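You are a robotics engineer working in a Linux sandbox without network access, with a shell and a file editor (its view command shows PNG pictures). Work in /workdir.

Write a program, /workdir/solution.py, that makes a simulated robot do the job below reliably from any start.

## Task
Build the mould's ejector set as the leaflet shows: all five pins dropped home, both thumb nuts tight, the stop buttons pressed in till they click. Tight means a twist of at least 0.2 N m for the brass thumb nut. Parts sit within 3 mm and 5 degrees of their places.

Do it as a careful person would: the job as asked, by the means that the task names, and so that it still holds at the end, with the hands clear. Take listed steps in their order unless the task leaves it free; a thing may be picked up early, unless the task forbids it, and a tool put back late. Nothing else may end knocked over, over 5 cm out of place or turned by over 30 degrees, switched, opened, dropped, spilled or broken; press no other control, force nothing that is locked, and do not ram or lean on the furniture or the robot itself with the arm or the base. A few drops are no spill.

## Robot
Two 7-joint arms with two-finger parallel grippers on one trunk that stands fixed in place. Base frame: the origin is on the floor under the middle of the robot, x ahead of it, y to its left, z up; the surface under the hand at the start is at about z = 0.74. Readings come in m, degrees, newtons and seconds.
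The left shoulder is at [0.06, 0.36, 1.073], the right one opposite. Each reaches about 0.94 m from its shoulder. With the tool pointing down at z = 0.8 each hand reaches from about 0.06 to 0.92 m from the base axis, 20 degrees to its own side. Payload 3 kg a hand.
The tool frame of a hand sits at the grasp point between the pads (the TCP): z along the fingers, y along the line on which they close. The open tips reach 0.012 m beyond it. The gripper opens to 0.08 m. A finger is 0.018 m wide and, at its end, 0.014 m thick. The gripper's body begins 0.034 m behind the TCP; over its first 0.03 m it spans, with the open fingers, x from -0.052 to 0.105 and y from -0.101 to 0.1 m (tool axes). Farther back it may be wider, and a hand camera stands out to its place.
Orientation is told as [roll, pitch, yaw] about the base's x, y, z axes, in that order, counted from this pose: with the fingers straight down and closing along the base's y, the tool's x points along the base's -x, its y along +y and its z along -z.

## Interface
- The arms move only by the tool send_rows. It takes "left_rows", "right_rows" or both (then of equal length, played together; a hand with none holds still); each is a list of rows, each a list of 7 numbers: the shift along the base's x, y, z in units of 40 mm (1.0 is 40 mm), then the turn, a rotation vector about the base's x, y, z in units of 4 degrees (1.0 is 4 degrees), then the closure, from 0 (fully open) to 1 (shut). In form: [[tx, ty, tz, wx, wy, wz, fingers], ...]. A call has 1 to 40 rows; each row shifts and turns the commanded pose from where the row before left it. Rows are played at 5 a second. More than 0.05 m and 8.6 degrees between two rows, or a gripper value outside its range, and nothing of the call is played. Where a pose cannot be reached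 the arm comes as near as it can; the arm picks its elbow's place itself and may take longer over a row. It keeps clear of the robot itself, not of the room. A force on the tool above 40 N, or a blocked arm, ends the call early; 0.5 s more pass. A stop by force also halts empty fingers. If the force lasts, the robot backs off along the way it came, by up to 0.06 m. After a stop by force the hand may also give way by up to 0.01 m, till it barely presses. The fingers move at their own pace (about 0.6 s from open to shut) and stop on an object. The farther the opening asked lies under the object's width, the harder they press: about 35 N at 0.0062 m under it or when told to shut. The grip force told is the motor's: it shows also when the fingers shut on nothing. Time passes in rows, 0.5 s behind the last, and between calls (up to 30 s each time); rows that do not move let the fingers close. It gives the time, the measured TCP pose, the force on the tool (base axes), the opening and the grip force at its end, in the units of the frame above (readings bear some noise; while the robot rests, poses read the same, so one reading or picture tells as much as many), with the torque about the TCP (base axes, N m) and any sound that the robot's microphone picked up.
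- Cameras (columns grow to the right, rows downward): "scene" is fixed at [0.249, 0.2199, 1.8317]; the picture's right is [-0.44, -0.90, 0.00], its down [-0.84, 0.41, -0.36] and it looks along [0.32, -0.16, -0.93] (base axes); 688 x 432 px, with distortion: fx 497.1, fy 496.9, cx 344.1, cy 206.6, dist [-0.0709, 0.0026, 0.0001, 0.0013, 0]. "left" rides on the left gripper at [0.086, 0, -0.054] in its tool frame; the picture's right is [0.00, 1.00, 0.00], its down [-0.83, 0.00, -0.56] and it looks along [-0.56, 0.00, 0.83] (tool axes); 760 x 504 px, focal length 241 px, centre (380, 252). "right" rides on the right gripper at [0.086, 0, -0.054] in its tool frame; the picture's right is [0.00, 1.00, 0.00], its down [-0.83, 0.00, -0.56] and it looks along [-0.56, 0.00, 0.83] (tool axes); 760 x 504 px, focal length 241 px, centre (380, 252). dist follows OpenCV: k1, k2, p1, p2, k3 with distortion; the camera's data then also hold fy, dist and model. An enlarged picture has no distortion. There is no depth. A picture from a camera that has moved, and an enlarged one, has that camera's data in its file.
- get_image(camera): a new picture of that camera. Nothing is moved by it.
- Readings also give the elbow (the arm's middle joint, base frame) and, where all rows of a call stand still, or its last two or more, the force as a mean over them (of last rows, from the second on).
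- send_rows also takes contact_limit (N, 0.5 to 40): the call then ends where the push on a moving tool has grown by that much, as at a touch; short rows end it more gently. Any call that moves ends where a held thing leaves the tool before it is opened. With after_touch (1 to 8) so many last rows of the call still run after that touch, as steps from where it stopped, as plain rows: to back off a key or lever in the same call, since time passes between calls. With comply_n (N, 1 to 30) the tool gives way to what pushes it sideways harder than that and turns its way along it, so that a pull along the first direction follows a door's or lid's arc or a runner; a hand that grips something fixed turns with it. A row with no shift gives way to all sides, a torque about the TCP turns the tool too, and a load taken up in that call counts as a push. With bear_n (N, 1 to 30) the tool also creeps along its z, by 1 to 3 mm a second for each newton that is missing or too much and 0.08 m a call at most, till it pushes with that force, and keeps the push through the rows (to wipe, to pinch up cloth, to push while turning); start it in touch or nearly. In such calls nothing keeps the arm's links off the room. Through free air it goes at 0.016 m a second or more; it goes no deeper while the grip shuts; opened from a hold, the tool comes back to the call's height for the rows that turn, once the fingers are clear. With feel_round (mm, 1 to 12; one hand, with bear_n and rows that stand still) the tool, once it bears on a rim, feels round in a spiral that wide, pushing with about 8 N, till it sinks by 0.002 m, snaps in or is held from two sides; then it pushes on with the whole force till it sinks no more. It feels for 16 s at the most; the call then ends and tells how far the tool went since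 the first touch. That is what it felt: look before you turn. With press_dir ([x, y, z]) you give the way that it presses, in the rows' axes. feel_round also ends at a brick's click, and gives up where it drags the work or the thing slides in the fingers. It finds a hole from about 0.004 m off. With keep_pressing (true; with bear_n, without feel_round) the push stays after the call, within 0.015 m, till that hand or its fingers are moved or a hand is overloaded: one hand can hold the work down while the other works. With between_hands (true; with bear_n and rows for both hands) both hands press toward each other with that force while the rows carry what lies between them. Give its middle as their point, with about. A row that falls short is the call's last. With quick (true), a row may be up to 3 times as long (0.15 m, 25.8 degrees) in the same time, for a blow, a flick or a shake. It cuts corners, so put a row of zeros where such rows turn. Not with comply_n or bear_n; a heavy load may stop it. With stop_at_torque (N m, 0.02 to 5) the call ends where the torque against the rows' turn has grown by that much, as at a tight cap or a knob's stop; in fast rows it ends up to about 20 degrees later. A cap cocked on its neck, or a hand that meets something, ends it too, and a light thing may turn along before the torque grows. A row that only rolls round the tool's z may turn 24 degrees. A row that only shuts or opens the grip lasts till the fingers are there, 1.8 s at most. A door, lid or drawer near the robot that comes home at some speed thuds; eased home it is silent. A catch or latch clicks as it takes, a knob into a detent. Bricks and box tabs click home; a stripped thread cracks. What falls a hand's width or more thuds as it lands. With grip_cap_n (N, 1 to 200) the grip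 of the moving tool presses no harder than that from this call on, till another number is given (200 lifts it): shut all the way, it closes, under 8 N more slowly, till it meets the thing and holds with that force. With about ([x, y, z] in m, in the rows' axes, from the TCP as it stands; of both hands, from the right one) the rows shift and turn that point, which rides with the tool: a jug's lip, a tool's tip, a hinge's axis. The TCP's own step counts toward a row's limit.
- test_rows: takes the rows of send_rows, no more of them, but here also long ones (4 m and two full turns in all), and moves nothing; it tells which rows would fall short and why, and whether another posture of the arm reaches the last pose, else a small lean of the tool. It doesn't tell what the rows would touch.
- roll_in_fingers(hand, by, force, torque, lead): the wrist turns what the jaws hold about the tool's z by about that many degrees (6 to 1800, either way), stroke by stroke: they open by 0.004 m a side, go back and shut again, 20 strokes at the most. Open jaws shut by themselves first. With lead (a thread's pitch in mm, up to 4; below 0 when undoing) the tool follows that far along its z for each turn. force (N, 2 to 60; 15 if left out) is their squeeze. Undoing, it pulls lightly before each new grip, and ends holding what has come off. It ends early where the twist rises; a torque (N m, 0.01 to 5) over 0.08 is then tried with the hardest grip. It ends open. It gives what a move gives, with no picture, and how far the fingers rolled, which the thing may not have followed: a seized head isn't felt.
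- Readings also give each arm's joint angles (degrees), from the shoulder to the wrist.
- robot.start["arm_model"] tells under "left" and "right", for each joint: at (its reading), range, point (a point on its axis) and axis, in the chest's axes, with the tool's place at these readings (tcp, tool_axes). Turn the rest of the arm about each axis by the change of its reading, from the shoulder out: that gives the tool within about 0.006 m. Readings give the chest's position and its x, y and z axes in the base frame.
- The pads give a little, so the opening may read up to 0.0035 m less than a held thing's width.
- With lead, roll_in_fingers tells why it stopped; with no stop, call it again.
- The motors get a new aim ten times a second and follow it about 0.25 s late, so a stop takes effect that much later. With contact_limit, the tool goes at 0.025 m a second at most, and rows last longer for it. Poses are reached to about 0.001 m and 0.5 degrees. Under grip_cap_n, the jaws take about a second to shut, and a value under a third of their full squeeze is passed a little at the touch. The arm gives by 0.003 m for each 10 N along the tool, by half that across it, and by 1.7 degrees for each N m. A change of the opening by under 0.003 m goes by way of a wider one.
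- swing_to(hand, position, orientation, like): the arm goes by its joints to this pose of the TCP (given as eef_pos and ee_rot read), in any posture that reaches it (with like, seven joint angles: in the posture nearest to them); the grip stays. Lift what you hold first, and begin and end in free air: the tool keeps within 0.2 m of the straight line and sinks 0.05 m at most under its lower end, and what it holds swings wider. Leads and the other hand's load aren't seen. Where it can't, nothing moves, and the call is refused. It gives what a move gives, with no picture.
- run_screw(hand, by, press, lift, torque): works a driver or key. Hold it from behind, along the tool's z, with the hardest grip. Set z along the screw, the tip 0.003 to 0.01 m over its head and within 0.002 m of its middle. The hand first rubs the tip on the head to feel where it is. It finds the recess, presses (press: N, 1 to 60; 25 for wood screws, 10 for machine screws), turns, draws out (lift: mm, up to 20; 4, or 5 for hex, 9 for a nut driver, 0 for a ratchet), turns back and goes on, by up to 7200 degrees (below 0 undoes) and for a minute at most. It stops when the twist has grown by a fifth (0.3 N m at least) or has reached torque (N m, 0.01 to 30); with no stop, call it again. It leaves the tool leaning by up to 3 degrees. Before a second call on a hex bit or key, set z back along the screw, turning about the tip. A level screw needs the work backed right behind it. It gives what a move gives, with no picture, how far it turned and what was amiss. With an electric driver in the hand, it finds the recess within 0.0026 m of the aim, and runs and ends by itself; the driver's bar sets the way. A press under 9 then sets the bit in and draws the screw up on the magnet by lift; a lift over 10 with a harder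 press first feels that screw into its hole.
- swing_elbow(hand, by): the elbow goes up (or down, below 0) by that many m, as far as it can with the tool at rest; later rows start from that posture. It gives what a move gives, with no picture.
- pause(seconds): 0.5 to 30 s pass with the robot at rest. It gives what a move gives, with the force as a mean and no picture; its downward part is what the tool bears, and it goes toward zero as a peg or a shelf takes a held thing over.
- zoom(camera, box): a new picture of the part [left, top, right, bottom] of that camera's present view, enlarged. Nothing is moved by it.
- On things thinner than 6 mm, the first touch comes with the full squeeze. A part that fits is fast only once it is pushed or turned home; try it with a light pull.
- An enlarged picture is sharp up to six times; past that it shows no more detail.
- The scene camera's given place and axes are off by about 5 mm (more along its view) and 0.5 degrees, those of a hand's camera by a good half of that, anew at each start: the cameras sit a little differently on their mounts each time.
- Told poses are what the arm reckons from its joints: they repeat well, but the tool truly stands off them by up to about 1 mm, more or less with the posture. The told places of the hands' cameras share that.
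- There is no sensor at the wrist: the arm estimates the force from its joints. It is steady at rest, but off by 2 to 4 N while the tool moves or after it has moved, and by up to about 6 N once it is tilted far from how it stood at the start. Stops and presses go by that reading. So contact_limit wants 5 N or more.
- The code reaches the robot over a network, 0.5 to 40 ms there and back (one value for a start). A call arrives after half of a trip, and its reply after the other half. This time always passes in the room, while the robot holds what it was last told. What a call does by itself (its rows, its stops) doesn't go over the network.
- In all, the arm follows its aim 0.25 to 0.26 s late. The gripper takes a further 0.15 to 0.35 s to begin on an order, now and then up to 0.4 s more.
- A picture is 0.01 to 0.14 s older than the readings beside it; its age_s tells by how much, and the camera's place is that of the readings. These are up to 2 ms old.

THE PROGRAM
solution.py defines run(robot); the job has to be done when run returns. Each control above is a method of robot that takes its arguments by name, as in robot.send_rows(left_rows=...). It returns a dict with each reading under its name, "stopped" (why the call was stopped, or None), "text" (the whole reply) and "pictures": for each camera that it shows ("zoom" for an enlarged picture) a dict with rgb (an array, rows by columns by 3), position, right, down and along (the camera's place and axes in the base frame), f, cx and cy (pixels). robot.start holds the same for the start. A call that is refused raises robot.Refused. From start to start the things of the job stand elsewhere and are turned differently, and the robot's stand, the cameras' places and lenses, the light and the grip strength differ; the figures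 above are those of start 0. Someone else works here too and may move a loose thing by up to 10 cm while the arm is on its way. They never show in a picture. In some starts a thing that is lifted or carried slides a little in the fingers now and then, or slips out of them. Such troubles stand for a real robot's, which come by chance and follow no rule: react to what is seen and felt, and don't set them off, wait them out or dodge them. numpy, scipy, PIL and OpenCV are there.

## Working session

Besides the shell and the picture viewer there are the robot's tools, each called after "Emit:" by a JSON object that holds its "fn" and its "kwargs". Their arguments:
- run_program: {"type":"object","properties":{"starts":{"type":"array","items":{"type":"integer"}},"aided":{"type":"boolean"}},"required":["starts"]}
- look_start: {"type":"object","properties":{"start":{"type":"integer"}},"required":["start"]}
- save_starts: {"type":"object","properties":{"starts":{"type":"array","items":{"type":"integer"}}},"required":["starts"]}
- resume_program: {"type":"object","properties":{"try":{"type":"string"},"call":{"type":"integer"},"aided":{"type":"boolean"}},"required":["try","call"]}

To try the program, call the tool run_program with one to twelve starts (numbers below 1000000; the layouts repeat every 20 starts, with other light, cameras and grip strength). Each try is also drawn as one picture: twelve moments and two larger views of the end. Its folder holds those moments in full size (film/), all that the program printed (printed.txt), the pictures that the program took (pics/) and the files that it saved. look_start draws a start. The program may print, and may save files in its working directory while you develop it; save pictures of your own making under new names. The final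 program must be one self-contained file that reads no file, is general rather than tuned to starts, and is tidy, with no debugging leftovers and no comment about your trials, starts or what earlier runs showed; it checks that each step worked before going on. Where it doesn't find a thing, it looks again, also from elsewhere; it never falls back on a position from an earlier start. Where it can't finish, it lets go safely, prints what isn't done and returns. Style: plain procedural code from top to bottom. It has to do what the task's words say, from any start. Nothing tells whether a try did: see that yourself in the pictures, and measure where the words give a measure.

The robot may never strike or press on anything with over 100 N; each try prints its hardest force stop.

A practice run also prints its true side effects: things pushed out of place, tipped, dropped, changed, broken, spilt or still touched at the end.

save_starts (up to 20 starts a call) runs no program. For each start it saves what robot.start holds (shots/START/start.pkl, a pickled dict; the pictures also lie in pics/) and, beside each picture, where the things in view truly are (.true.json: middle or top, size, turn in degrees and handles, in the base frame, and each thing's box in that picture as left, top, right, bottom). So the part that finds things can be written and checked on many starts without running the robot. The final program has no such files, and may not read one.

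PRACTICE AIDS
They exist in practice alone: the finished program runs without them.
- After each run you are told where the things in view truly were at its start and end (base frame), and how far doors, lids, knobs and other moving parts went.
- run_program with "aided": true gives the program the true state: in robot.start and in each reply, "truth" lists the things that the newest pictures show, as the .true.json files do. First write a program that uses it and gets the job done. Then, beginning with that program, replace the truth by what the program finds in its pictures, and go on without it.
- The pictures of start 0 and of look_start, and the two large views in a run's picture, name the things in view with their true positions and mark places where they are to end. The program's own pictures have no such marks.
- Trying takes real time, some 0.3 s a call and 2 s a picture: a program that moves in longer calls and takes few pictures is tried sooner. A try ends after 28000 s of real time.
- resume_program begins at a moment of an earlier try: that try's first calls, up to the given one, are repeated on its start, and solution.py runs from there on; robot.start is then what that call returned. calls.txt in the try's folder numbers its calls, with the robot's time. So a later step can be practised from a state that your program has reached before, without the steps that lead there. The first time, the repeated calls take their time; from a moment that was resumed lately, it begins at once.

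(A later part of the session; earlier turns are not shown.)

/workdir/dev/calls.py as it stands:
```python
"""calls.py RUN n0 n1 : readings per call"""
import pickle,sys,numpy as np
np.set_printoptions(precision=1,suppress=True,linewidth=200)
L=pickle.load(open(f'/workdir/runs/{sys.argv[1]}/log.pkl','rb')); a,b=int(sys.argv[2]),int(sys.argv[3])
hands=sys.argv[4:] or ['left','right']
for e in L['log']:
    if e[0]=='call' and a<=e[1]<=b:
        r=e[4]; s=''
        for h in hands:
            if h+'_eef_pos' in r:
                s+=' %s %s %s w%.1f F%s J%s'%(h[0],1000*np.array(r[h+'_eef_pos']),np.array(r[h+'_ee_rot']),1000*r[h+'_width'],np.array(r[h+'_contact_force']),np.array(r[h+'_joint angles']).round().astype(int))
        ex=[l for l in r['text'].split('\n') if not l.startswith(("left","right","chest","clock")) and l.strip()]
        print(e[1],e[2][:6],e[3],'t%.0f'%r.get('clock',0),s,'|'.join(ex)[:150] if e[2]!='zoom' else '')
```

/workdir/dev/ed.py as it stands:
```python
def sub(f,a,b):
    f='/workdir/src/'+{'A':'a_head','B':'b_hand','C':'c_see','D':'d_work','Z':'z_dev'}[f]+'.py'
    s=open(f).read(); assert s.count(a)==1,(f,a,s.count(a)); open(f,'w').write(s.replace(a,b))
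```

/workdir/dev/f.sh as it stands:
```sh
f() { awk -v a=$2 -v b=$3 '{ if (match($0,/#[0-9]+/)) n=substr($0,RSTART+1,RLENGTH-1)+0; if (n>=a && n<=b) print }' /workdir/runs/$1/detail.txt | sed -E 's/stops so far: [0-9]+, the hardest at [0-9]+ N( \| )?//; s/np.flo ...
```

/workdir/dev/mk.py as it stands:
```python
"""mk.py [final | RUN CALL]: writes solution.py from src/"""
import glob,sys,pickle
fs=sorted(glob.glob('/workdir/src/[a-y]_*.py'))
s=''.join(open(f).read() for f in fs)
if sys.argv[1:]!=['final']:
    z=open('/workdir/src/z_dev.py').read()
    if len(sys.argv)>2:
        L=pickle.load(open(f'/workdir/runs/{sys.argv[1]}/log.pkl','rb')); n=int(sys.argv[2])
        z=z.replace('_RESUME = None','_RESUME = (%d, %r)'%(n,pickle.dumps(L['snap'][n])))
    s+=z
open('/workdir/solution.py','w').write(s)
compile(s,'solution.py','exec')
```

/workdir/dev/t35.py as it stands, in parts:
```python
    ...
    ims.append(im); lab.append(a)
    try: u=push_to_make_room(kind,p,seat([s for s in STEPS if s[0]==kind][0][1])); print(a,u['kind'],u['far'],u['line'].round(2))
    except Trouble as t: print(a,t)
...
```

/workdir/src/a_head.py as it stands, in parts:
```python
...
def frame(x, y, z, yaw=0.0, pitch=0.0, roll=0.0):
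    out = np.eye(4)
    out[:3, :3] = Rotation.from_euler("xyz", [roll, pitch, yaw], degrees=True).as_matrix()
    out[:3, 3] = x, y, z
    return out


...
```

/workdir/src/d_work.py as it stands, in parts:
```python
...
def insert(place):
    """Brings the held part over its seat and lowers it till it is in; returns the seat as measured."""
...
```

```bash
cd /workdir; . dev/f.sh; f 041_start73 61 108; python3 dev/calls.py 041_start73 76 82 right | cut -c1-130;  python3 dev/calls.py 041_start73 86 94 left | cut -c1-130
```

```text
== spring (-70, 0, 813.0)  #61 t=91
    fit #63 refine spring None
Trying again: the spring is not where it was
   search #63 spring [483. -62. 755.]
   found #73 [('upright', ([486., -63., 755.]))]
    fit #75 refine spring [3.37 0.31 0.  ]
PUSH core right 43 [ 1.   -0.09] [458. -14. 811.  85. -24.   0.] 0
      #80 send_rows stopped in row 6 (right hand): passed its limit at 40 N (the readings are from after the stop)
    fit #84 core [ 0.71 -0.45  0.  ] [0.   0.   0.94] share 0.88 [562.3 -22.1 740. ] 0.2s
    fit #84 core [0.49 0.24 0.  ] [ 0.    0.   -0.99] share 0.32 [569.3  57.8 740. ] 0.2s
    fit #84 core [0.94 0.31 0.  ] [0.   0.   1.05] share 0.33 [ 555.3 -101.7  740. ] 0.2s
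   got pushed [([562., -22., 776.])]
    fit #86 refine spring [-0.33  0.22  0.  ]
PUSH core left 18 [ 1.   -0.09] [473. -14. 811. -95.  24.   0.] 0
    fit #96 core [ 0.01 -0.24  0.  ] [ 0.    0.   -0.48] share 0.88 [572.9 -25.5 740. ] 0.2s
    fit #96 core [ 1.02 -0.16  0.  ] [0.   0.   1.57] share 0.29 [ 566.7 -104.6  740. ] 0.2s
    fit #96 core [ 1.48 -0.36  0.  ] [ 0.    0.   -2.47] share 0.33 [579.2  54.8 740. ] 0.2s
   got pushed [([573., -25., 776.])]
    fit #98 refine spring [ 1.28 -0.16  0.  ]
   got plan #98 spring left rest upright [491. -62. 755.] cost 32 aside
   got #105 left [ 481.   -61.8  796.1 -179.8   24.1    0.4] w 18.0
76 test_r {} t0  every row is in reach
77 send_r {} t153  r [458.6 -14.5 842.8] [ -0.4 -24.1  85.5] w0.0 F[-1.1 -0.5  1.5] J[ 14  20  28 138  48  10 -92] 
78 send_r {'contact_limit': 8} t156  r [458.3 -14.5 810.7] [  0.1 -23.8  84.7] w0.0 F[0.3 0.  3.4] J[ 13  26  30 136  49   6 -95] 
79 send_r {} t158  r [467.7 -14.6 810.7] [  0.5 -24.   84.9] w0.0 F[-14.3  -3.9   5.4] J[ 13  26  28 135  48   8 -94] 
80 send_r {} t160  r [475.4 -13.5 811.4] [  0.5 -24.   85.3] w13.0 F[-6.1 -0.5 -2.8] J[ 14  27  27 134  46   9 -94] stops so far: 
81 send_r {} t162  r [465.2 -12.3 811.2] [  0.2 -24.1  85.3] w0.0 F[ 2.1 -3.3 -0.2] J[ 13  26  29 135  48   7 -94] stops so far: 1
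82 send_r {} t164  r [465.  -12.6 909.6] [  0.3 -24.   85.3] w0.0 F[ 2.1 -1.9  1.5] J[ 15  10  26 139  40  20 -83] stops so far: 1
86 zoom {'camera': 'right', 'box': [105, 0, 656, 365]} t0  
87 send_r {} t198  l [ 429.5  519.4 1079.6] [0.3 0.  0.1] w80.0 F[0.  0.6 0.2] J[  4 -29 -25 144 -14  63 -12] stops so far: 1, the
88 test_r {} t0  every row is in reach
89 send_r {} t202  l [471.5 -14.7 843.4] [ -0.1  23.8 -95. ] w0.0 F[ 1.   0.8 -0.5] J[ 44  29   3 112 -22  58 -33] stops so far: 1
90 send_r {'contact_limit': 8} t205  l [472.7 -13.5 810.4] [  0.   24.3 -95.4] w0.0 F[-0.5  0.9 -0.6] J[ 44  33   2 112 -24  55 -3
91 send_r {} t208  l [482.1 -13.8 810.3] [  0.1  24.  -95.2] w0.0 F[-17.7   7.6   4.2] J[ 44  34   2 110 -24  55 -32] stops so far
92 send_r {} t209  l [494.2 -17.9 812.2] [ -0.1  24.  -95. ] w0.0 F[-20.4   3.6   6.6] J[ 43  35   2 107 -23  56 -33] stops so far
93 send_r {} t211  l [487.6 -15.7 811. ] [  0.1  24.  -94.8] w0.0 F[ 2.9  0.6 -1.1] J[ 44  34   2 109 -24  56 -32] stops so far: 1
94 send_r {} t213  l [487.2 -16.2 910.6] [  0.1  24.  -94.8] w0.0 F[ 0.2 -0.5  0.8] J[ 43  24   4 109 -21  65 -36] stops so far: 1
```

```bash
cd /workdir; python3 - <<'E'
import sys; sys.path.insert(0,'dev')
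from ed import sub
sub('D','np.clip(2 * broad - 34, 0, 70)','np.clip(2 * broad - 34, 0, 48)')
sub('D','frame(*12 * line) @ tool, points, beside)) + turn % 180 / 6','frame(*9 * line) @ tool, points, beside)) + turn % 180 / 3')
E
python3 dev/mk.py final; cd dev; sed -i "s/print(a,u\['kind'\],u\['far'\],u\['line'\].round(2))/print(a,u['kind'],u['far'],u['line'].round(2),u['opening'],pose_of(u['hand'],u['tool']).round())/" t35.py; OMP_NUM_THREADS=1 python3 t35.py 040s73:75:spring; cd ..; python3 dev/mk.py
```

```text
Traceback (most recent call last):
  File "/workdir/dev/t35.py", line 8, in <module>
    core=world['things']['core'][0]; p=min(loose(kind),key=lambda q:distance(q[:,3],core[:,3]))
                                       ~~~^^^^^^^^^^^^^^^^^^^^^^^^^^^^^^^^^^^^^^^^^^^^^^^^^^^^^
ValueError: min() iterable argument is empty
```

Emit:
{"fn": "run_program", "kwargs": {"starts": [75,76,77,78,79,80,81,82,83,84,85,86]}}

```text
start 75: the program ran to its end; ended at 700 s after 504 calls; force stops 0; side effects: none; picture: runs/042_start75/film.png
truly, at the start (base frame, m): mould core plate middle [0.436, 0.093, 0.803], turned 175.0 degrees; ejector pin middle [0.554, -0.081, 0.79], turned -80.0 degrees; ejector pin middle [0.562, -0.13, 0.79], turned -80.0 degrees; ejector pin middle [0.571, -0.179, 0.79], turned -80.0 degrees; ejector pin middle [0.58, -0.229, 0.79], turned -80.0 degrees; bronze sprue pin middle [0.507, -0.104, 0.79], turned -80.0 degrees; die spring middle [0.376, -0.15, 0.755], turned 171.0 degrees; spacer rail middle [0.431, 0.487, 0.771], turned 138.0 degrees; die spring middle [0.487, -0.311, 0.755], turned -179.0 degrees; spacer rail middle [0.64, 0.398, 0.771], turned -38.0 degrees; red retainer plate middle [0.433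, 0.249, 0.757], turned 11.0 degrees; green back plate middle [0.399, 0.345, 0.746], turned 5.0 degrees; brass thumb nut middle [0.385, -0.015, 0.747], turned 63.0 degrees; black stop button middle [0.518, -0.168, 0.78], turned -80.0 degrees; brass thumb nut middle [0.555, -0.31, 0.747], turned 63.0 degrees; black stop button middle [0.528, -0.223, 0.78], turned -80.0 degrees
truly, at the end (base frame, m): mould core plate middle [0.436, 0.093, 0.803], turned 175.0 degrees; ejector pin middle [0.477, 0.107, 0.811], turned -95.0 degrees; ejector pin middle [0.474, 0.073, 0.811], turned -21.0 degrees; ejector pin middle [0.398, 0.114, 0.811], turned -73.0 degrees; ejector pin middle [0.394, 0.08, 0.811], turned -20.0 degrees; bronze sprue pin middle [0.436, 0.094, 0.811], turned -140.0 degrees; die spring middle [0.366, 0.1, 0.828], turned 163.0 degrees; spacer rail middle [0.441, 0.148, 0.844], turned 175.0 degrees; spacer rail middle [0.431, 0.039, 0.844], turned -5.0 degrees; red retainer plate middle [0.436, 0.093, 0.86], turned -5.0 degrees; green back plate middle [0.436, 0.094, 0.861], turned -5.0 degrees; brass thumb nut middle [0.409, 0.096, 0.874], turned 68.0 degrees; black stop button middle [0.507, 0.071, 0.867], turned 55.0 degrees; brass thumb nut middle [0.463, 0.091, 0.874], turned 32.0 degrees; black stop button middle [0.365, 0.117, 0.867], turned -155.0 degrees
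#33 Trying again: the spring is not where it was
#433 Trying again: the right hand cannot reach there
#504 calls 504 cpu 33 built 15

start 76: the program ran to its end; ended at 684 s after 460 calls; force stops 0; side effects: none; picture: runs/042_start76/film.png
truly, at the start (base frame, m): mould core plate middle [0.527, 0.086, 0.803], turned -98.0 degrees; ejector pin middle [0.654, -0.084, 0.79], turned -87.0 degrees; ejector pin middle [0.657, -0.134, 0.79], turned -87.0 degrees; ejector pin middle [0.659, -0.184, 0.79], turned -87.0 degrees; ejector pin middle [0.662, -0.234, 0.79], turned -87.0 degrees; bronze sprue pin middle [0.605, -0.101, 0.79], turned -87.0 degrees; die spring middle [0.495, -0.078, 0.755], turned 112.0 degrees; spacer rail middle [0.45, 0.552, 0.771], turned 118.0 degrees; die spring middle [0.62, -0.342, 0.755], turned -50.0 degrees; spacer rail middle [0.848, 0.366, 0.771], turned -7.0 degrees; red retainer plate middle [0.509, 0.265, 0.757], turned 4.0 degrees; green back plate middle [0.593, 0.386, 0.746], turned -13.0 degrees; brass thumb nut middle [0.763, -0.01, 0.747], turned -46.0 degrees; black stop button middle [0.608, -0.166, 0.78], turned -87.0 degrees; brass thumb nut middle [0.458, -0.164, 0.747], turned 38.0 degrees; black stop button middle [0.611, -0.221, 0.78], turned -87.0 degrees
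truly, at the end (base frame, m): mould core plate middle [0.527, 0.086, 0.803], turned -98.0 degrees; ejector pin middle [0.538, 0.045, 0.811], turned -18.0 degrees; ejector pin middle [0.549, 0.124, 0.811], turned -72.0 degrees; ejector pin middle [0.505, 0.05, 0.811], turned -22.0 degrees; ejector pin middle [0.516, 0.129, 0.811], turned 44.0 degrees; bronze sprue pin middle [0.527, 0.087, 0.811], turned -141.0 degrees; die spring middle [0.537, 0.156, 0.828], turned 120.0 degrees; spacer rail middle [0.581, 0.079, 0.844], turned 82.0 degrees; die spring middle [0.518, 0.017, 0.828], turned -54.0 degrees; spacer rail middle [0.472, 0.094, 0.844], turned -98.0 degrees; red retainer plate middle [0.527, 0.087, 0.86], turned 82.0 degrees; green back plate middle [0.527, 0.087, 0.861], turned -98.0 degrees; brass thumb nut middle [0.531, 0.114, 0.874], turned -5.0 degrees; black stop button middle [0.554, 0.157, 0.867], turned -88.0 degrees; brass thumb nut middle [0.523, 0.06, 0.874], turned 23.0 degrees; black stop button middle [0.5, 0.017, 0.867], turned -38.0 degrees
#207 Trying again: the green slipped out of the fingers
#460 calls 460 cpu 31 built 15

start 77: the program ran to its end; ended at 649 s after 452 calls; force stops 0; side effects: none; picture: runs/042_start77/film.png
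truly, at the start (base frame, m): mould core plate middle [0.532, -0.053, 0.803], turned 180.0 degrees; ejector pin middle [0.619, -0.232, 0.79], turned -104.0 degrees; ejector pin middle [0.607, -0.28, 0.79], turned -104.0 degrees; ejector pin middle [0.595, -0.329, 0.79], turned -104.0 degrees; ejector pin middle [0.583, -0.377, 0.79], turned -104.0 degrees; bronze sprue pin middle [0.567, -0.234, 0.79], turned -104.0 degrees; die spring middle [0.577, -0.527, 0.755], turned 28.0 degrees; spacer rail middle [0.44, 0.362, 0.771], turned -113.0 degrees; die spring middle [0.779, -0.41, 0.755], turned 65.0 degrees; spacer rail middle [0.609, 0.163, 0.771], turned -170.0 degrees; red retainer plate middle [0.392, 0.19, 0.757], turned -52.0 degrees; green back plate middle [0.327, -0.015, 0.746], turned -93.0 degrees; brass thumb nut middle [0.469, -0.47, 0.747], turned -31.0 degrees; black stop button middle [0.551, -0.297, 0.78], turned -104.0 degrees; brass thumb nut middle [0.526, -0.51, 0.747], turned 66.0 degrees; black stop button middle [0.538, -0.351, 0.78], turned -104.0 degrees
truly, at the end (base frame, m): mould core plate middle [0.532, -0.053, 0.803], turned 180.0 degrees; ejector pin middle [0.492, -0.07, 0.811], turned -76.0 degrees; ejector pin middle [0.493, -0.036, 0.811], turned -31.0 degrees; bronze sprue pin middle [0.532, -0.053, 0.811], turned -155.0 degrees; die spring middle [0.463, -0.053, 0.828], turned 27.0 degrees; spacer rail middle [0.532, 0.002, 0.844], turned -180.0 degrees; spacer rail middle [0.531, -0.108, 0.844], turned 179.0 degrees; red retainer plate middle [0.532, -0.053, 0.86], turned 180.0 degrees; green back plate middle [0.533, -0.054, 0.861], turned 180.0 degrees; brass thumb nut middle [0.505, -0.053, 0.874], turned -59.0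 degrees; black stop button middle [0.606, -0.07, 0.867], turned -100.0 degrees; brass thumb nut middle [0.559, -0.053, 0.874], turned 56.0 degrees; black stop button middle [0.46, -0.037, 0.867], turned 60.0 degrees; pin block middle [0.578, -0.299, 0.76], turned -104.0 degrees
#291 Trying again: the nut is not where it was
#452 calls 452 cpu 26 built 15

start 78: the program ran to its end; ended at 740 s after 504 calls; force stops 0; side effects: none; picture: runs/042_start78/film.png
truly, at the start (base frame, m): mould core plate middle [0.439, -0.081, 0.803], turned -10.0 degrees; ejector pin middle [0.514, -0.214, 0.79], turned -93.0 degrees; ejector pin middle [0.511, -0.264, 0.79], turned -93.0 degrees; ejector pin middle [0.508, -0.314, 0.79], turned -93.0 degrees; ejector pin middle [0.506, -0.364, 0.79], turned -93.0 degrees; bronze sprue pin middle [0.463, -0.227, 0.79], turned -93.0 degrees; die spring middle [0.65, -0.112, 0.755], turned -29.0 degrees; spacer rail middle [0.411, 0.05, 0.771], turned -1.0 degrees; die spring middle [0.353, -0.205, 0.755], turned 109.0 degrees; spacer rail middle [0.598, 0.068, 0.771], turned 159.0 degrees; red retainer plate middle [0.519, 0.199, 0.757], turned -5.0 degrees; green back plate middle [0.502, 0.399, 0.746], turned 33.0 degrees; brass thumb nut middle [0.744, -0.343, 0.747], turned -49.0 degrees; black stop button middle [0.46, -0.291, 0.78], turned -93.0 degrees; brass thumb nut middle [0.345, -0.3, 0.747], turned -22.0 degrees; black stop button middle [0.457, -0.346, 0.78], turned -93.0 degrees
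truly, at the end (base frame, m): mould core plate middle [0.436, -0.098, 0.803], turned -9.0 degrees; ejector pin middle [0.478, -0.087, 0.811], turned 170.0 degrees; die spring middle [0.368, -0.086, 0.828], turned -29.0 degrees; spacer rail middle [0.428, -0.152, 0.844], turned -9.0 degrees; spacer rail middle [0.445, -0.043, 0.844], turned 171.0 degrees; red retainer plate middle [0.436, -0.097, 0.86], turned -9.0 degrees; green back plate middle [0.437, -0.097, 0.861], turned -9.0 degrees; brass thumb nut middle [0.41, -0.093, 0.874], turned -73.0 degrees; black stop button middle [0.367, -0.07, 0.867], turned 11.0 degrees; brass thumb nut middle [0.463, -0.101, 0.874], turned -54.0 degrees; black stop button middle [0.506, -0.125, 0.867], turned -89.0 degrees; pin block middle [0.486, -0.288, 0.76], turned -93.0 degrees
#212 Trying again: the green is not where it was
#445 PUSH core left 18 [-0.17 -0.99] [ 454.    2.  811. -100.  -24.    0.] 48
#504 calls 504 cpu 36 built 15

start 79: the program ran to its end; ended at 673 s after 468 calls; force stops 0; side effects: none; picture: runs/042_start79/film.png
truly, at the start (base frame, m): mould core plate middle [0.528, -0.016, 0.803], turned 134.0 degrees; ejector pin middle [0.683, -0.21, 0.79], turned -92.0 degrees; ejector pin middle [0.681, -0.26, 0.79], turned -92.0 degrees; ejector pin middle [0.679, -0.31, 0.79], turned -92.0 degrees; ejector pin middle [0.677, -0.36, 0.79], turned -92.0 degrees; bronze sprue pin middle [0.632, -0.223, 0.79], turned -92.0 degrees; die spring middle [0.694, 0.121, 0.755], turned -163.0 degrees; spacer rail middle [0.653, 0.47, 0.771], turned -165.0 degrees; die spring middle [0.578, -0.453, 0.755], turned -52.0 degrees; spacer rail middle [0.579, 0.381, 0.771], turned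 168.0 degrees; red retainer plate middle [0.64, 0.193, 0.757], turned 8.0 degrees; green back plate middle [0.489, 0.298, 0.746], turned 170.0 degrees; brass thumb nut middle [0.549, -0.198, 0.747], turned -6.0 degrees; black stop button middle [0.63, -0.288, 0.78], turned -92.0 degrees; brass thumb nut middle [0.7, -0.075, 0.747], turned -126.0 degrees; black stop button middle [0.628, -0.343, 0.78], turned -92.0 degrees
truly, at the end (base frame, m): mould core plate middle [0.529, -0.016, 0.803], turned 134.0 degrees; ejector pin middle [0.489, 0.001, 0.811], turned -123.0 degrees; ejector pin middle [0.544, -0.057, 0.811], turned -92.0 degrees; ejector pin middle [0.513, 0.024, 0.811], turned -61.0 degrees; bronze sprue pin middle [0.528, -0.016, 0.811], turned 19.0 degrees; die spring middle [0.577, -0.067, 0.828], turned -156.0 degrees; spacer rail middle [0.568, 0.023, 0.844], turned 134.0 degrees; spacer rail middle [0.489, -0.054, 0.844], turned 134.0 degrees; red retainer plate middle [0.529, -0.016, 0.86], turned -46.0 degrees; green back plate middle [0.529, -0.016, 0.861], turned 134.0 degrees; brass thumb nut middle [0.51, 0.003, 0.874], turned -5.0 degrees; black stop button middle [0.567, -0.08, 0.867], turned -97.0 degrees; brass thumb nut middle [0.547, -0.036, 0.874], turned -151.0 degrees; black stop button middle [0.49, 0.048, 0.867], turned 23.0 degrees
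#468 calls 468 cpu 27 built 15

start 80: the program ran to its end; ended at 657 s after 456 calls; force stops 0; side effects: none; picture: runs/042_start80/film.png
truly, at the start (base frame, m): mould core plate middle [0.511, 0.082, 0.803], turned 122.0 degrees; ejector pin middle [0.566, -0.092, 0.79], turned -81.0 degrees; ejector pin middle [0.573, -0.142, 0.79], turned -81.0 degrees; ejector pin middle [0.581, -0.191, 0.79], turned -81.0 degrees; ejector pin middle [0.588, -0.241, 0.79], turned -81.0 degrees; bronze sprue pin middle [0.518, -0.115, 0.79], turned -81.0 degrees; die spring middle [0.683, -0.048, 0.755], turned 61.0 degrees; spacer rail middle [0.503, 0.483, 0.771], turned -62.0 degrees; die spring middle [0.703, -0.101, 0.755], turned -18.0 degrees; spacer rail middle [0.715, 0.192, 0.771], turned -27.0 degrees; red retainer plate middle [0.498, 0.258, 0.757], turned -8.0 degrees; green back plate middle [0.682, 0.388, 0.746], turned 94.0 degrees; brass thumb nut middle [0.724, 0.082, 0.747], turned -55.0 degrees; black stop button middle [0.528, -0.179, 0.78], turned -81.0 degrees; brass thumb nut middle [0.666, -0.326, 0.747], turned -84.0 degrees; black stop button middle [0.536, -0.233, 0.78], turned -81.0 degrees
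truly, at the end (base frame, m): mould core plate middle [0.511, 0.082, 0.803], turned 122.0 degrees; ejector pin middle [0.518, 0.04, 0.811], turned 2.0 degrees; ejector pin middle [0.547, 0.058, 0.811], turned -47.0 degrees; ejector pin middle [0.504, 0.125, 0.811], turned -76.0 degrees; ejector pin middle [0.476, 0.107, 0.811], turned -135.0 degrees; bronze sprue pin middle [0.511, 0.083, 0.811], turned 17.0 degrees; die spring middle [0.474, 0.142, 0.828], turned 61.0 degrees; spacer rail middle [0.465, 0.053, 0.844], turned -58.0 degrees; die spring middle [0.549, 0.024, 0.828], turned -16.0 degrees; spacer rail middle [0.558, 0.112, 0.844], turned -58.0 degrees; red retainer plate middle [0.511, 0.082, 0.86], turned -58.0 degrees; green back plate middle [0.511, 0.082, 0.861], turned 122.0 degrees; brass thumb nut middle [0.497, 0.105, 0.874], turned -129.0 degrees; black stop button middle [0.536, 0.012, 0.867], turned -28.0 degrees; brass thumb nut middle [0.526, 0.06, 0.874], turned -102.0 degrees; black stop button middle [0.486, 0.153, 0.867], turned -78.0 degrees
#456 calls 456 cpu 27 built 15

start 81: the program ran to its end; ended at 656 s after 450 calls; force stops 0; side effects: none; picture: runs/042_start81/film.png
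truly, at the start (base frame, m): mould core plate middle [0.461, 0.079, 0.803], turned -51.0 degrees; ejector pin middle [0.647, -0.101, 0.79], turned -92.0 degrees; ejector pin middle [0.645, -0.151, 0.79], turned -92.0 degrees; ejector pin middle [0.644, -0.201, 0.79], turned -92.0 degrees; ejector pin middle [0.643, -0.251, 0.79], turned -92.0 degrees; bronze sprue pin middle [0.597, -0.115, 0.79], turned -92.0 degrees; die spring middle [0.664, 0.014, 0.755], turned -91.0 degrees; spacer rail middle [0.704, 0.476, 0.771], turned -140.0 degrees; die spring middle [0.612, 0.119, 0.755], turned 115.0 degrees; spacer rail middle [0.499, 0.392, 0.771], turned 17.0 degrees; red retainer plate middle [0.679, 0.264, 0.757], turned -96.0 degrees; green back plate middle [0.381, 0.321, 0.746], turned -91.0 degrees; brass thumb nut middle [0.504, -0.251, 0.747], turned 149.0 degrees; black stop button middle [0.595, -0.18, 0.78], turned -92.0 degrees; brass thumb nut middle [0.383, -0.097, 0.747], turned -160.0 degrees; black stop button middle [0.593, -0.235, 0.78], turned -92.0 degrees
truly, at the end (base frame, m): mould core plate middle [0.461, 0.079, 0.803], turned -51.0 degrees; ejector pin middle [0.499, 0.059, 0.811], turned -125.0 degrees; ejector pin middle [0.423, 0.099, 0.811], turned -157.0 degrees; ejector pin middle [0.473, 0.037, 0.811], turned -68.0 degrees; ejector pin middle [0.449, 0.121, 0.811], turned -97.0 degrees; bronze sprue pin middle [0.461, 0.079, 0.811], turned 24.0 degrees; die spring middle [0.506, 0.025, 0.828], turned -72.0 degrees; spacer rail middle [0.418, 0.045, 0.844], turned 129.0 degrees; die spring middle [0.416, 0.134, 0.828], turned 115.0 degrees; spacer rail middle [0.504, 0.113, 0.844], turned -51.0 degrees; red retainer plate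 middle [0.461, 0.079, 0.86], turned -51.0 degrees; green back plate middle [0.461, 0.079, 0.861], turned -51.0 degrees; brass thumb nut middle [0.478, 0.058, 0.874], turned 123.0 degrees; black stop button middle [0.428, 0.146, 0.867], turned -91.0 degrees; brass thumb nut middle [0.444, 0.1, 0.874], turned 170.0 degrees; black stop button middle [0.494, 0.012, 0.867], turned 9.0 degrees
#450 calls 450 cpu 28 built 15

start 82: the program ran to its end; ended at 664 s after 445 calls; force stops 0; side effects: none; picture: runs/042_start82/film.png
truly, at the start (base frame, m): mould core plate middle [0.626, 0.026, 0.803], turned 4.0 degrees; ejector pin middle [0.698, -0.183, 0.79], turned -85.0 degrees; ejector pin middle [0.702, -0.233, 0.79], turned -85.0 degrees; ejector pin middle [0.706, -0.283, 0.79], turned -85.0 degrees; ejector pin middle [0.71, -0.333, 0.79], turned -85.0 degrees; bronze sprue pin middle [0.649, -0.202, 0.79], turned -85.0 degrees; die spring middle [0.527, -0.46, 0.755], turned 27.0 degrees; spacer rail middle [0.608, 0.485, 0.771], turned 42.0 degrees; die spring middle [0.516, -0.256, 0.755], turned -138.0 degrees; spacer rail middle [0.626, 0.267, 0.771], turned 128.0 degrees; red retainer plate middle [0.561, 0.157, 0.757], turned -2.0 degrees; green back plate middle [0.398, 0.211, 0.746], turned -114.0 degrees; brass thumb nut middle [0.534, -0.108, 0.747], turned -173.0 degrees; black stop button middle [0.654, -0.267, 0.78], turned -85.0 degrees; brass thumb nut middle [0.434, -0.13, 0.747], turned 1.0 degrees; black stop button middle [0.659, -0.322, 0.78], turned -85.0 degrees
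truly, at the end (base frame, m): mould core plate middle [0.626, 0.026, 0.803], turned 4.0 degrees; ejector pin middle [0.665, 0.045, 0.811], turned -175.0 degrees; ejector pin middle [0.587, 0.006, 0.811], turned 19.0 degrees; ejector pin middle [0.585, 0.04, 0.811], turned -46.0 degrees; bronze sprue pin middle [0.626, 0.026, 0.811], turned -133.0 degrees; spacer rail middle [0.629, -0.029, 0.844], turned 3.0 degrees; die spring middle [0.556, 0.023, 0.828], turned -128.0 degrees; spacer rail middle [0.622, 0.081, 0.844], turned -176.0 degrees; red retainer plate middle [0.626, 0.026, 0.86], turned 4.0 degrees; green back plate middle [0.626, 0.026, 0.861], turned -176.0 degrees; brass thumb nut middle [0.653, 0.028, 0.874], turned 165.0 degrees; black stop button middle [0.7, 0.014, 0.867], turned -87.0 degrees; brass thumb nut middle [0.599, 0.024, 0.874], turned -17.0 degrees; black stop button middle [0.552, 0.038, 0.867], turned 84.0 degrees
#445 calls 445 cpu 27 built 15

start 83: the program ran to its end; ended at 669 s after 459 calls; force stops 0; side effects: none; picture: runs/042_start83/film.png
truly, at the start (base frame, m): mould core plate middle [0.61, -0.075, 0.803], turned -103.0 degrees; ejector pin middle [0.75, -0.273, 0.79], turned -96.0 degrees; ejector pin middle [0.745, -0.323, 0.79], turned -96.0 degrees; ejector pin middle [0.739, -0.373, 0.79], turned -96.0 degrees; ejector pin middle [0.734, -0.422, 0.79], turned -96.0 degrees; bronze sprue pin middle [0.699, -0.283, 0.79], turned -96.0 degrees; die spring middle [0.505, -0.336, 0.755], turned 126.0 degrees; spacer rail middle [0.483, 0.068, 0.771], turned -6.0 degrees; die spring middle [0.468, -0.066, 0.755], turned -167.0 degrees; spacer rail middle [0.84, 0.395, 0.771],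 turned 69.0 degrees; red retainer plate middle [0.668, 0.148, 0.757], turned 136.0 degrees; green back plate middle [0.564, 0.453, 0.746], turned 131.0 degrees; brass thumb nut middle [0.453, -0.181, 0.747], turned -118.0 degrees; black stop button middle [0.692, -0.348, 0.78], turned -96.0 degrees; brass thumb nut middle [0.515, -0.25, 0.747], turned 16.0 degrees; black stop button middle [0.686, -0.402, 0.78], turned -96.0 degrees
truly, at the end (base frame, m): mould core plate middle [0.61, -0.075, 0.803], turned -103.0 degrees; ejector pin middle [0.602, -0.033, 0.811], turned 3.0 degrees; ejector pin middle [0.635, -0.04, 0.811], turned 151.0 degrees; ejector pin middle [0.585, -0.111, 0.811], turned -115.0 degrees; bronze sprue pin middle [0.61, -0.076, 0.811], turned 21.0 degrees; spacer rail middle [0.556, -0.063, 0.844], turned 77.0 degrees; die spring middle [0.594, -0.144, 0.828], turned -170.0 degrees; spacer rail middle [0.663, -0.088, 0.844], turned -103.0 degrees; red retainer plate middle [0.61, -0.075, 0.86], turned 77.0 degrees; green back plate middle [0.61, -0.075, 0.861], turned 77.0 degrees; brass thumb nut middle [0.616, -0.049, 0.874], turned -146.0 degrees; black stop button middle [0.577, -0.143, 0.867], turned -93.0 degrees; brass thumb nut middle [0.604, -0.102, 0.874], turned -3.0 degrees; black stop button middle [0.642, -0.008, 0.867], turned -33.0 degrees
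#459 calls 459 cpu 29 built 15

start 84: the program ran to its end; ended at 663 s after 468 calls; force stops 0; side effects: none; picture: runs/042_start84/film.png
truly, at the start (base frame, m): mould core plate middle [0.507, 0.014, 0.803], turned 98.0 degrees; ejector pin middle [0.616, -0.163, 0.79], turned -87.0 degrees; ejector pin middle [0.618, -0.213, 0.79], turned -87.0 degrees; ejector pin middle [0.621, -0.263, 0.79], turned -87.0 degrees; ejector pin middle [0.624, -0.313, 0.79], turned -87.0 degrees; bronze sprue pin middle [0.567, -0.18, 0.79], turned -87.0 degrees; die spring middle [0.612, 0.003, 0.755], turned 99.0 degrees; spacer rail middle [0.412, 0.485, 0.771], turned -60.0 degrees; die spring middle [0.495, -0.155, 0.755], turned -146.0 degrees; spacer rail middle [0.696, 0.374, 0.771], turned -23.0 degrees; red retainer plate middle [0.354, 0.071, 0.757], turned -111.0 degrees; green back plate middle [0.601, 0.251, 0.746], turned -170.0 degrees; brass thumb nut middle [0.462, -0.216, 0.747], turned -44.0 degrees; black stop button middle [0.57, -0.245, 0.78], turned -87.0 degrees; brass thumb nut middle [0.373, -0.212, 0.747], turned 62.0 degrees; black stop button middle [0.573, -0.3, 0.78], turned -87.0 degrees
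truly, at the end (base frame, m): mould core plate middle [0.507, 0.014, 0.803], turned 98.0 degrees; ejector pin middle [0.495, -0.028, 0.811], turned -36.0 degrees; ejector pin middle [0.529, -0.023, 0.811], turned -65.0 degrees; bronze sprue pin middle [0.507, 0.014, 0.811], turned 23.0 degrees; die spring middle [0.517, -0.055, 0.828], turned 96.0 degrees; spacer rail middle [0.453, 0.007, 0.844], turned -82.0 degrees; die spring middle [0.498, 0.084, 0.828], turned -153.0 degrees; spacer rail middle [0.562, 0.021, 0.844], turned -83.0 degrees; red retainer plate middle [0.507, 0.014, 0.86], turned -82.0 degrees; green back plate middle [0.507, 0.014, 0.861], turned -82.0 degrees; brass thumb nut middle [0.511, -0.013, 0.874], turned -72.0 degrees; black stop button middle [0.514, 0.088, 0.867], turned -83.0 degrees; brass thumb nut middle [0.504, 0.04, 0.874], turned 29.0 degrees; black stop button middle [0.5, -0.061, 0.867], turned -12.0 degrees
#210 Trying again: the green slipped out of the fingers
#468 calls 468 cpu 31 built 15

start 85: the program ran to its end; ended at 656 s after 461 calls; force stops 0; side effects: none; picture: runs/042_start85/film.png
truly, at the start (base frame, m): mould core plate middle [0.506, 0.092, 0.803], turned 147.0 degrees; ejector pin middle [0.638, -0.214, 0.79], turned -109.0 degrees; ejector pin middle [0.621, -0.261, 0.79], turned -109.0 degrees; ejector pin middle [0.605, -0.308, 0.79], turned -109.0 degrees; ejector pin middle [0.588, -0.355, 0.79], turned -109.0 degrees; bronze sprue pin middle [0.586, -0.212, 0.79], turned -109.0 degrees; die spring middle [0.404, -0.286, 0.755], turned 76.0 degrees; spacer rail middle [0.528, 0.48, 0.771], turned -176.0 degrees; die spring middle [0.657, -0.11, 0.755], turned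 -137.0 degrees; spacer rail middle [0.751, 0.427, 0.771], turned -114.0 degrees; red retainer plate middle [0.518, 0.251, 0.757], turned 0.0 degrees; green back plate middle [0.518, 0.343, 0.746], turned -166.0 degrees; brass thumb nut middle [0.41, -0.198, 0.747], turned 122.0 degrees; black stop button middle [0.564, -0.273, 0.78], turned -109.0 degrees; brass thumb nut middle [0.716, 0.02, 0.747], turned -60.0 degrees; black stop button middle [0.546, -0.325, 0.78], turned -109.0 degrees
truly, at the end (base frame, m): mould core plate middle [0.506, 0.092, 0.803], turned 147.0 degrees; ejector pin middle [0.464, 0.1, 0.811], turned -116.0 degrees; ejector pin middle [0.482, 0.128, 0.811], turned -52.0 degrees; bronze sprue pin middle [0.506, 0.092, 0.811], turned -159.0 degrees; die spring middle [0.448, 0.131, 0.828], turned 70.0 degrees; spacer rail middle [0.476, 0.046, 0.844], turned 147.0 degrees; die spring middle [0.565, 0.053, 0.828], turned -141.0 degrees; spacer rail middle [0.537, 0.138, 0.844], turned -34.0 degrees; red retainer plate middle [0.506, 0.092, 0.86], turned -33.0 degrees; green back plate middle [0.506, 0.091, 0.861], turned 147.0 degrees; brass thumb nut middle [0.529, 0.077, 0.874], turned 99.0 degrees; black stop button middle [0.558, 0.037, 0.867], turned -113.0 degrees; brass thumb nut middle [0.484, 0.106, 0.874], turned -89.0 degrees; black stop button middle [0.454, 0.145, 0.867], turned 17.0 degrees; pin block middle [0.59, -0.277, 0.76], turned -109.0 degrees
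#461 calls 461 cpu 25 built 15

start 86: the program ran to its end; ended at 801 s after 536 calls; force stops 0; side effects: none; picture: runs/042_start86/film.png
truly, at the start (base frame, m): mould core plate middle [0.491, -0.022, 0.803], turned -11.0 degrees; ejector pin middle [0.539, -0.151, 0.79], turned -80.0 degrees; ejector pin middle [0.547, -0.2, 0.79], turned -80.0 degrees; ejector pin middle [0.556, -0.249, 0.79], turned -80.0 degrees; ejector pin middle [0.564, -0.298, 0.79], turned -80.0 degrees; bronze sprue pin middle [0.492, -0.174, 0.79], turned -80.0 degrees; die spring middle [0.394, -0.243, 0.755], turned -140.0 degrees; spacer rail middle [0.46, 0.485, 0.771], turned 174.0 degrees; die spring middle [0.54, 0.099, 0.755], turned -42.0 degrees; spacer rail middle [0.729, 0.43, 0.771], turned 118.0 degrees; red retainer plate middle [0.543, 0.162, 0.757], turned 1.0 degrees; green back plate middle [0.578, 0.378, 0.746], turned 155.0 degrees; brass thumb nut middle [0.632, -0.093, 0.747], turned 79.0 degrees; black stop button middle [0.503, -0.238, 0.78], turned -80.0 degrees; brass thumb nut middle [0.488, -0.37, 0.747], turned -165.0 degrees; black stop button middle [0.512, -0.292, 0.78], turned -80.0 degrees
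truly, at the end (base frame, m): mould core plate middle [0.491, -0.022, 0.803], turned -11.0 degrees; ejector pin middle [0.528, -0.046, 0.811], turned -24.0 degrees; ejector pin middle [0.534, -0.013, 0.811], turned 0.0 degrees; bronze sprue pin middle [0.491, -0.022, 0.811], turned -134.0 degrees; spacer rail middle [0.501, 0.032, 0.844], turned 169.0 degrees; die spring middle [0.422, -0.01, 0.828], turned -42.0 degrees; spacer rail middle [0.481, -0.076, 0.844], turned -11.0 degrees; red retainer plate middle [0.491, -0.022, 0.86], turned -11.0 degrees; green back plate middle [0.491, -0.022, 0.861], turned 169.0 degrees; brass thumb nut middle [0.465, -0.017, 0.874], turned 48.0 degrees; black stop button middle [0.423, 0.008, 0.867], turned -81.0 degrees; brass thumb nut middle [0.518, -0.027, 0.874], turned 166.0 degrees; black stop button middle [0.56, -0.052, 0.867], turned 70.0 degrees; pin block middle [0.528, -0.228, 0.76], turned -80.0 degrees
#468 Trying again: the rail slipped out of the fingers
#536 calls 536 cpu 43 built 15
```

```bash
cd /workdir; . dev/f.sh; f 042_start78 205 216 | grep -v "fit #"; f 042_start78 420 504 | grep -v "twist"; grep -E "survey|plan.*rail" runs/042_start78/detail.txt runs/027_start58/detail.txt | cut -c1-260; f 042_start75 420 470 | grep -v "fit #"; python3 dev/calls.py 042_start75 428 436 right | cut -c1-260
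```

```text
   twist check sprue [-1.    0.01  0.  ] 1.0 True
== green (0, 0, 855.0)  #206 t=272
   got plan #209 green left rest upright [503. 398. 746.] cost 10 
Trying again: the green is not where it was
   got plan #214 green left rest upright [569. 444. 746.] cost 10 
    fit #420 button [-0.01  0.38 -0.  ] [0. 0. 0.] share 0.93 [371.  -52.6 858. ] 0.1s
== button (-73, 16.5, 858.0)  #420 t=623
    fit #422 button [-1.06  0.59  0.  ] [ 0.  0. -0.] share 0.68 [ 456.8 -346.1  771. ] 0.1s
   got plan #422 button right rest upright [ 457. -346.  780.] cost 52 
    fit #425 button [ 0.23 -0.42  0.  ] [ 0.  0. -0.] share 0.93 [ 457.  -346.5  771. ] 0.1s
   got #429 right [ 456.5 -346.7  819.6   96.4   -0.1    0.1] w 14.8
      #439 send_rows heard: snap
   short -0.7 False [-2.8, 0.0, 5.4]
    fit #442 button [-0.39 -0.21 -0.  ] [0. 0. 0.] share 0.87 [ 509.1 -110.1  858. ] 0.1s
== rail (0, 55, 813.0)  #442 t=647
    fit #445 rail [-1.3  -6.14  0.  ] [0.   0.   0.34] share 0.78 [410.5  49.6 740. ] 0.2s
PUSH core left 18 [-0.17 -0.99] [ 454.    2.  811. -100.  -24.    0.] 48
    fit #454 core [-0.74 -0.35  0.  ] [0.   0.   0.62] share 0.79 [434.9 -98.3 740. ] 0.1s
    fit #454 core [-5.14  0.98  0.  ] [0.  0.  0.6] share 0.57 [441.3 -99.3 740. ] 0.1s
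    fit #454 core [ 2.86 -0.38  0.  ] [0.   0.   0.62] share 0.49 [427.7 -97.1 740. ] 0.1s
    fit #454 core [0.5  0.18 0.  ] [0.   0.   0.63] share 0.13 [448.1 -20.9 740. ] 0.2s
    fit #454 core [5.43 0.34 0.  ] [ 0.   0.  -1.4] share 0.39 [394.2 -91.6 740. ] 0.1s
    fit #454 core [ 2.69 -0.38  0.  ] [0.   0.   0.63] share 0.10 [407.1 -14.3 740. ] 0.2s
   got pushed [([435., -98., 776.])]
    fit #457 rail [0.96 0.38 0.  ] [0.   0.   0.23] share 0.84 [411.5  49.9 740. ] 0.2s
   got plan #457 rail right rest upright [411.  50. 771.] cost 44 
    fit #460 rail [-0.41 -0.14  0.  ] [0. 0. 0.] share 0.82 [411.1  49.8 740. ] 0.1s
   got #464 right [411.6  49.4 827.8  -0.8  11.9   0.4] w 18.0
    fit #467 core [2.06 0.7  0.1 ] [0.   0.   0.26] share 0.45 [436.9 -97.6 740.1] 0.1s
    fit #469 rail held [ 0.51 -0.25 -0.38] [-0.06 -0.36  0.13] share 0.90 [ 427.7 -152.4  838.8] 0.2s
   short 0.6 True [1.2, 1.4, -4.0]
    fit #479 rail [-0.25  0.23  0.  ] [0.   0.   0.03] share 0.87 [ 428.  -151.6  813. ] 0.1s
== rail (0, -55, 813.0)  #479 t=711
    fit #481 rail [-2.73 -5.36  0.  ] [0.   0.   0.27] share 0.71 [598.1  67.9 740. ] 0.2s
   got plan #481 rail right rest upright [598.  68. 771.] cost 37 
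    fit #484 rail [-0.59 -0.22  0.  ] [0.  0.  0.1] share 0.80 [597.5  67.6 740. ] 0.1s
   got #488 right [597.7  66.7 825.4 -21.2   0.   -0.1] w 18.0
    fit #491 core [-0.86 -0.34  0.32] [ 0.    0.   -0.04] share 0.64 [436.1 -97.9 740.3] 0.1s
    fit #493 rail held [ 0.17 -0.32 -0.72] [-0.13 -0.3  -0.03] share 0.95 [445.7 -43.4 839.6] 0.2s
   short 0.2 True [1.7, 1.4, -3.2]
    fit #503 rail [-0.42 -0.04  0.  ] [ 0.    0.   -0.24] share 0.78 [445.2 -43.3 813. ] 0.1s
calls 504 cpu 36 built 15
runs/042_start78/detail.txt:survey #10 {'core': [(440, -78, 170)], 'rack': [(486, -287, -93)], 'red': [(522, 208, 175)], 'green': [(504, 400, 33)], 'rail': [(601, 73, -21), (412, 56, -2)], 'spring': [(653, -104, 0), (353, -198, 0)], 'nut': [(747, -339, 0), (34
runs/042_start78/detail.txt:   got plan #457 rail right rest upright [411.  50. 771.] cost 44 
runs/042_start78/detail.txt:   got plan #481 rail right rest upright [598.  68. 771.] cost 37 
runs/027_start58/detail.txt:survey #10 {'core': [(438, -83, 171)], 'rack': [(489, -288, -93)], 'red': [(522, 198, 176)], 'green': [(501, 398, 33)], 'rail': [(599, 66, -21), (414, 48, -1)], 'spring': [(653, -114, 0), (358, -206, 0)], 'nut': [(746, -344, 0), (34
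runs/027_start58/detail.txt:   got plan #78 rail left rest 0 [411.  50. 771.] cost 5 aside
runs/027_start58/detail.txt:   got plan #444 rail left rest 0 [749. 450. 771.] cost 35 
runs/027_start58/detail.txt:   got plan #464 rail left rest 0 [597.  67. 771.] cost 35 
   got #425 right [ 529.  -222.2  819.2   99.9    0.2    0.1] w 14.6
Trying again: the right hand cannot reach there
   short 0.1 True [-0.5, 0.8, 0.4]
   got plan #443 button left rest upright [ 529. -224.  780.] cost 59 
   got #452 left [ 529.4 -223.   819.7   -0.     0.     0.2] w 14.9
      #462 send_rows heard: snap
   short -1.2 False [-1.4, -0.3, 4.5]
   twist check button [0.04 0.32 0.  ] 0.93 True
== rail (0, 55, 813.0)  #465 t=653
   got plan #467 rail left rest upright [432. 487. 771.] cost 35 
428 test_r {} t0  
429 test_r {} t0  
430 test_r {} t0  
431 test_r {} t0  
432 test_r {} t0  
433 test_r {} t0  
434 test_r {} t0  every row is in reach
435 send_r {} t613  r [ 527.9 -222.3  814.6] [  0.1   0.2 100. ] w14.6 F[-0.8  0.7  0.1] J[ 116  -78 -101  132  -88   74  -34] 
436 send_r {} t614  r [ 528.9 -223.5  813.9] [ -0.4   0.3 100. ] w14.6 F[-0.5  0.3  0.5] J[ 115  -78 -101  132  -88   74  -34] 
```

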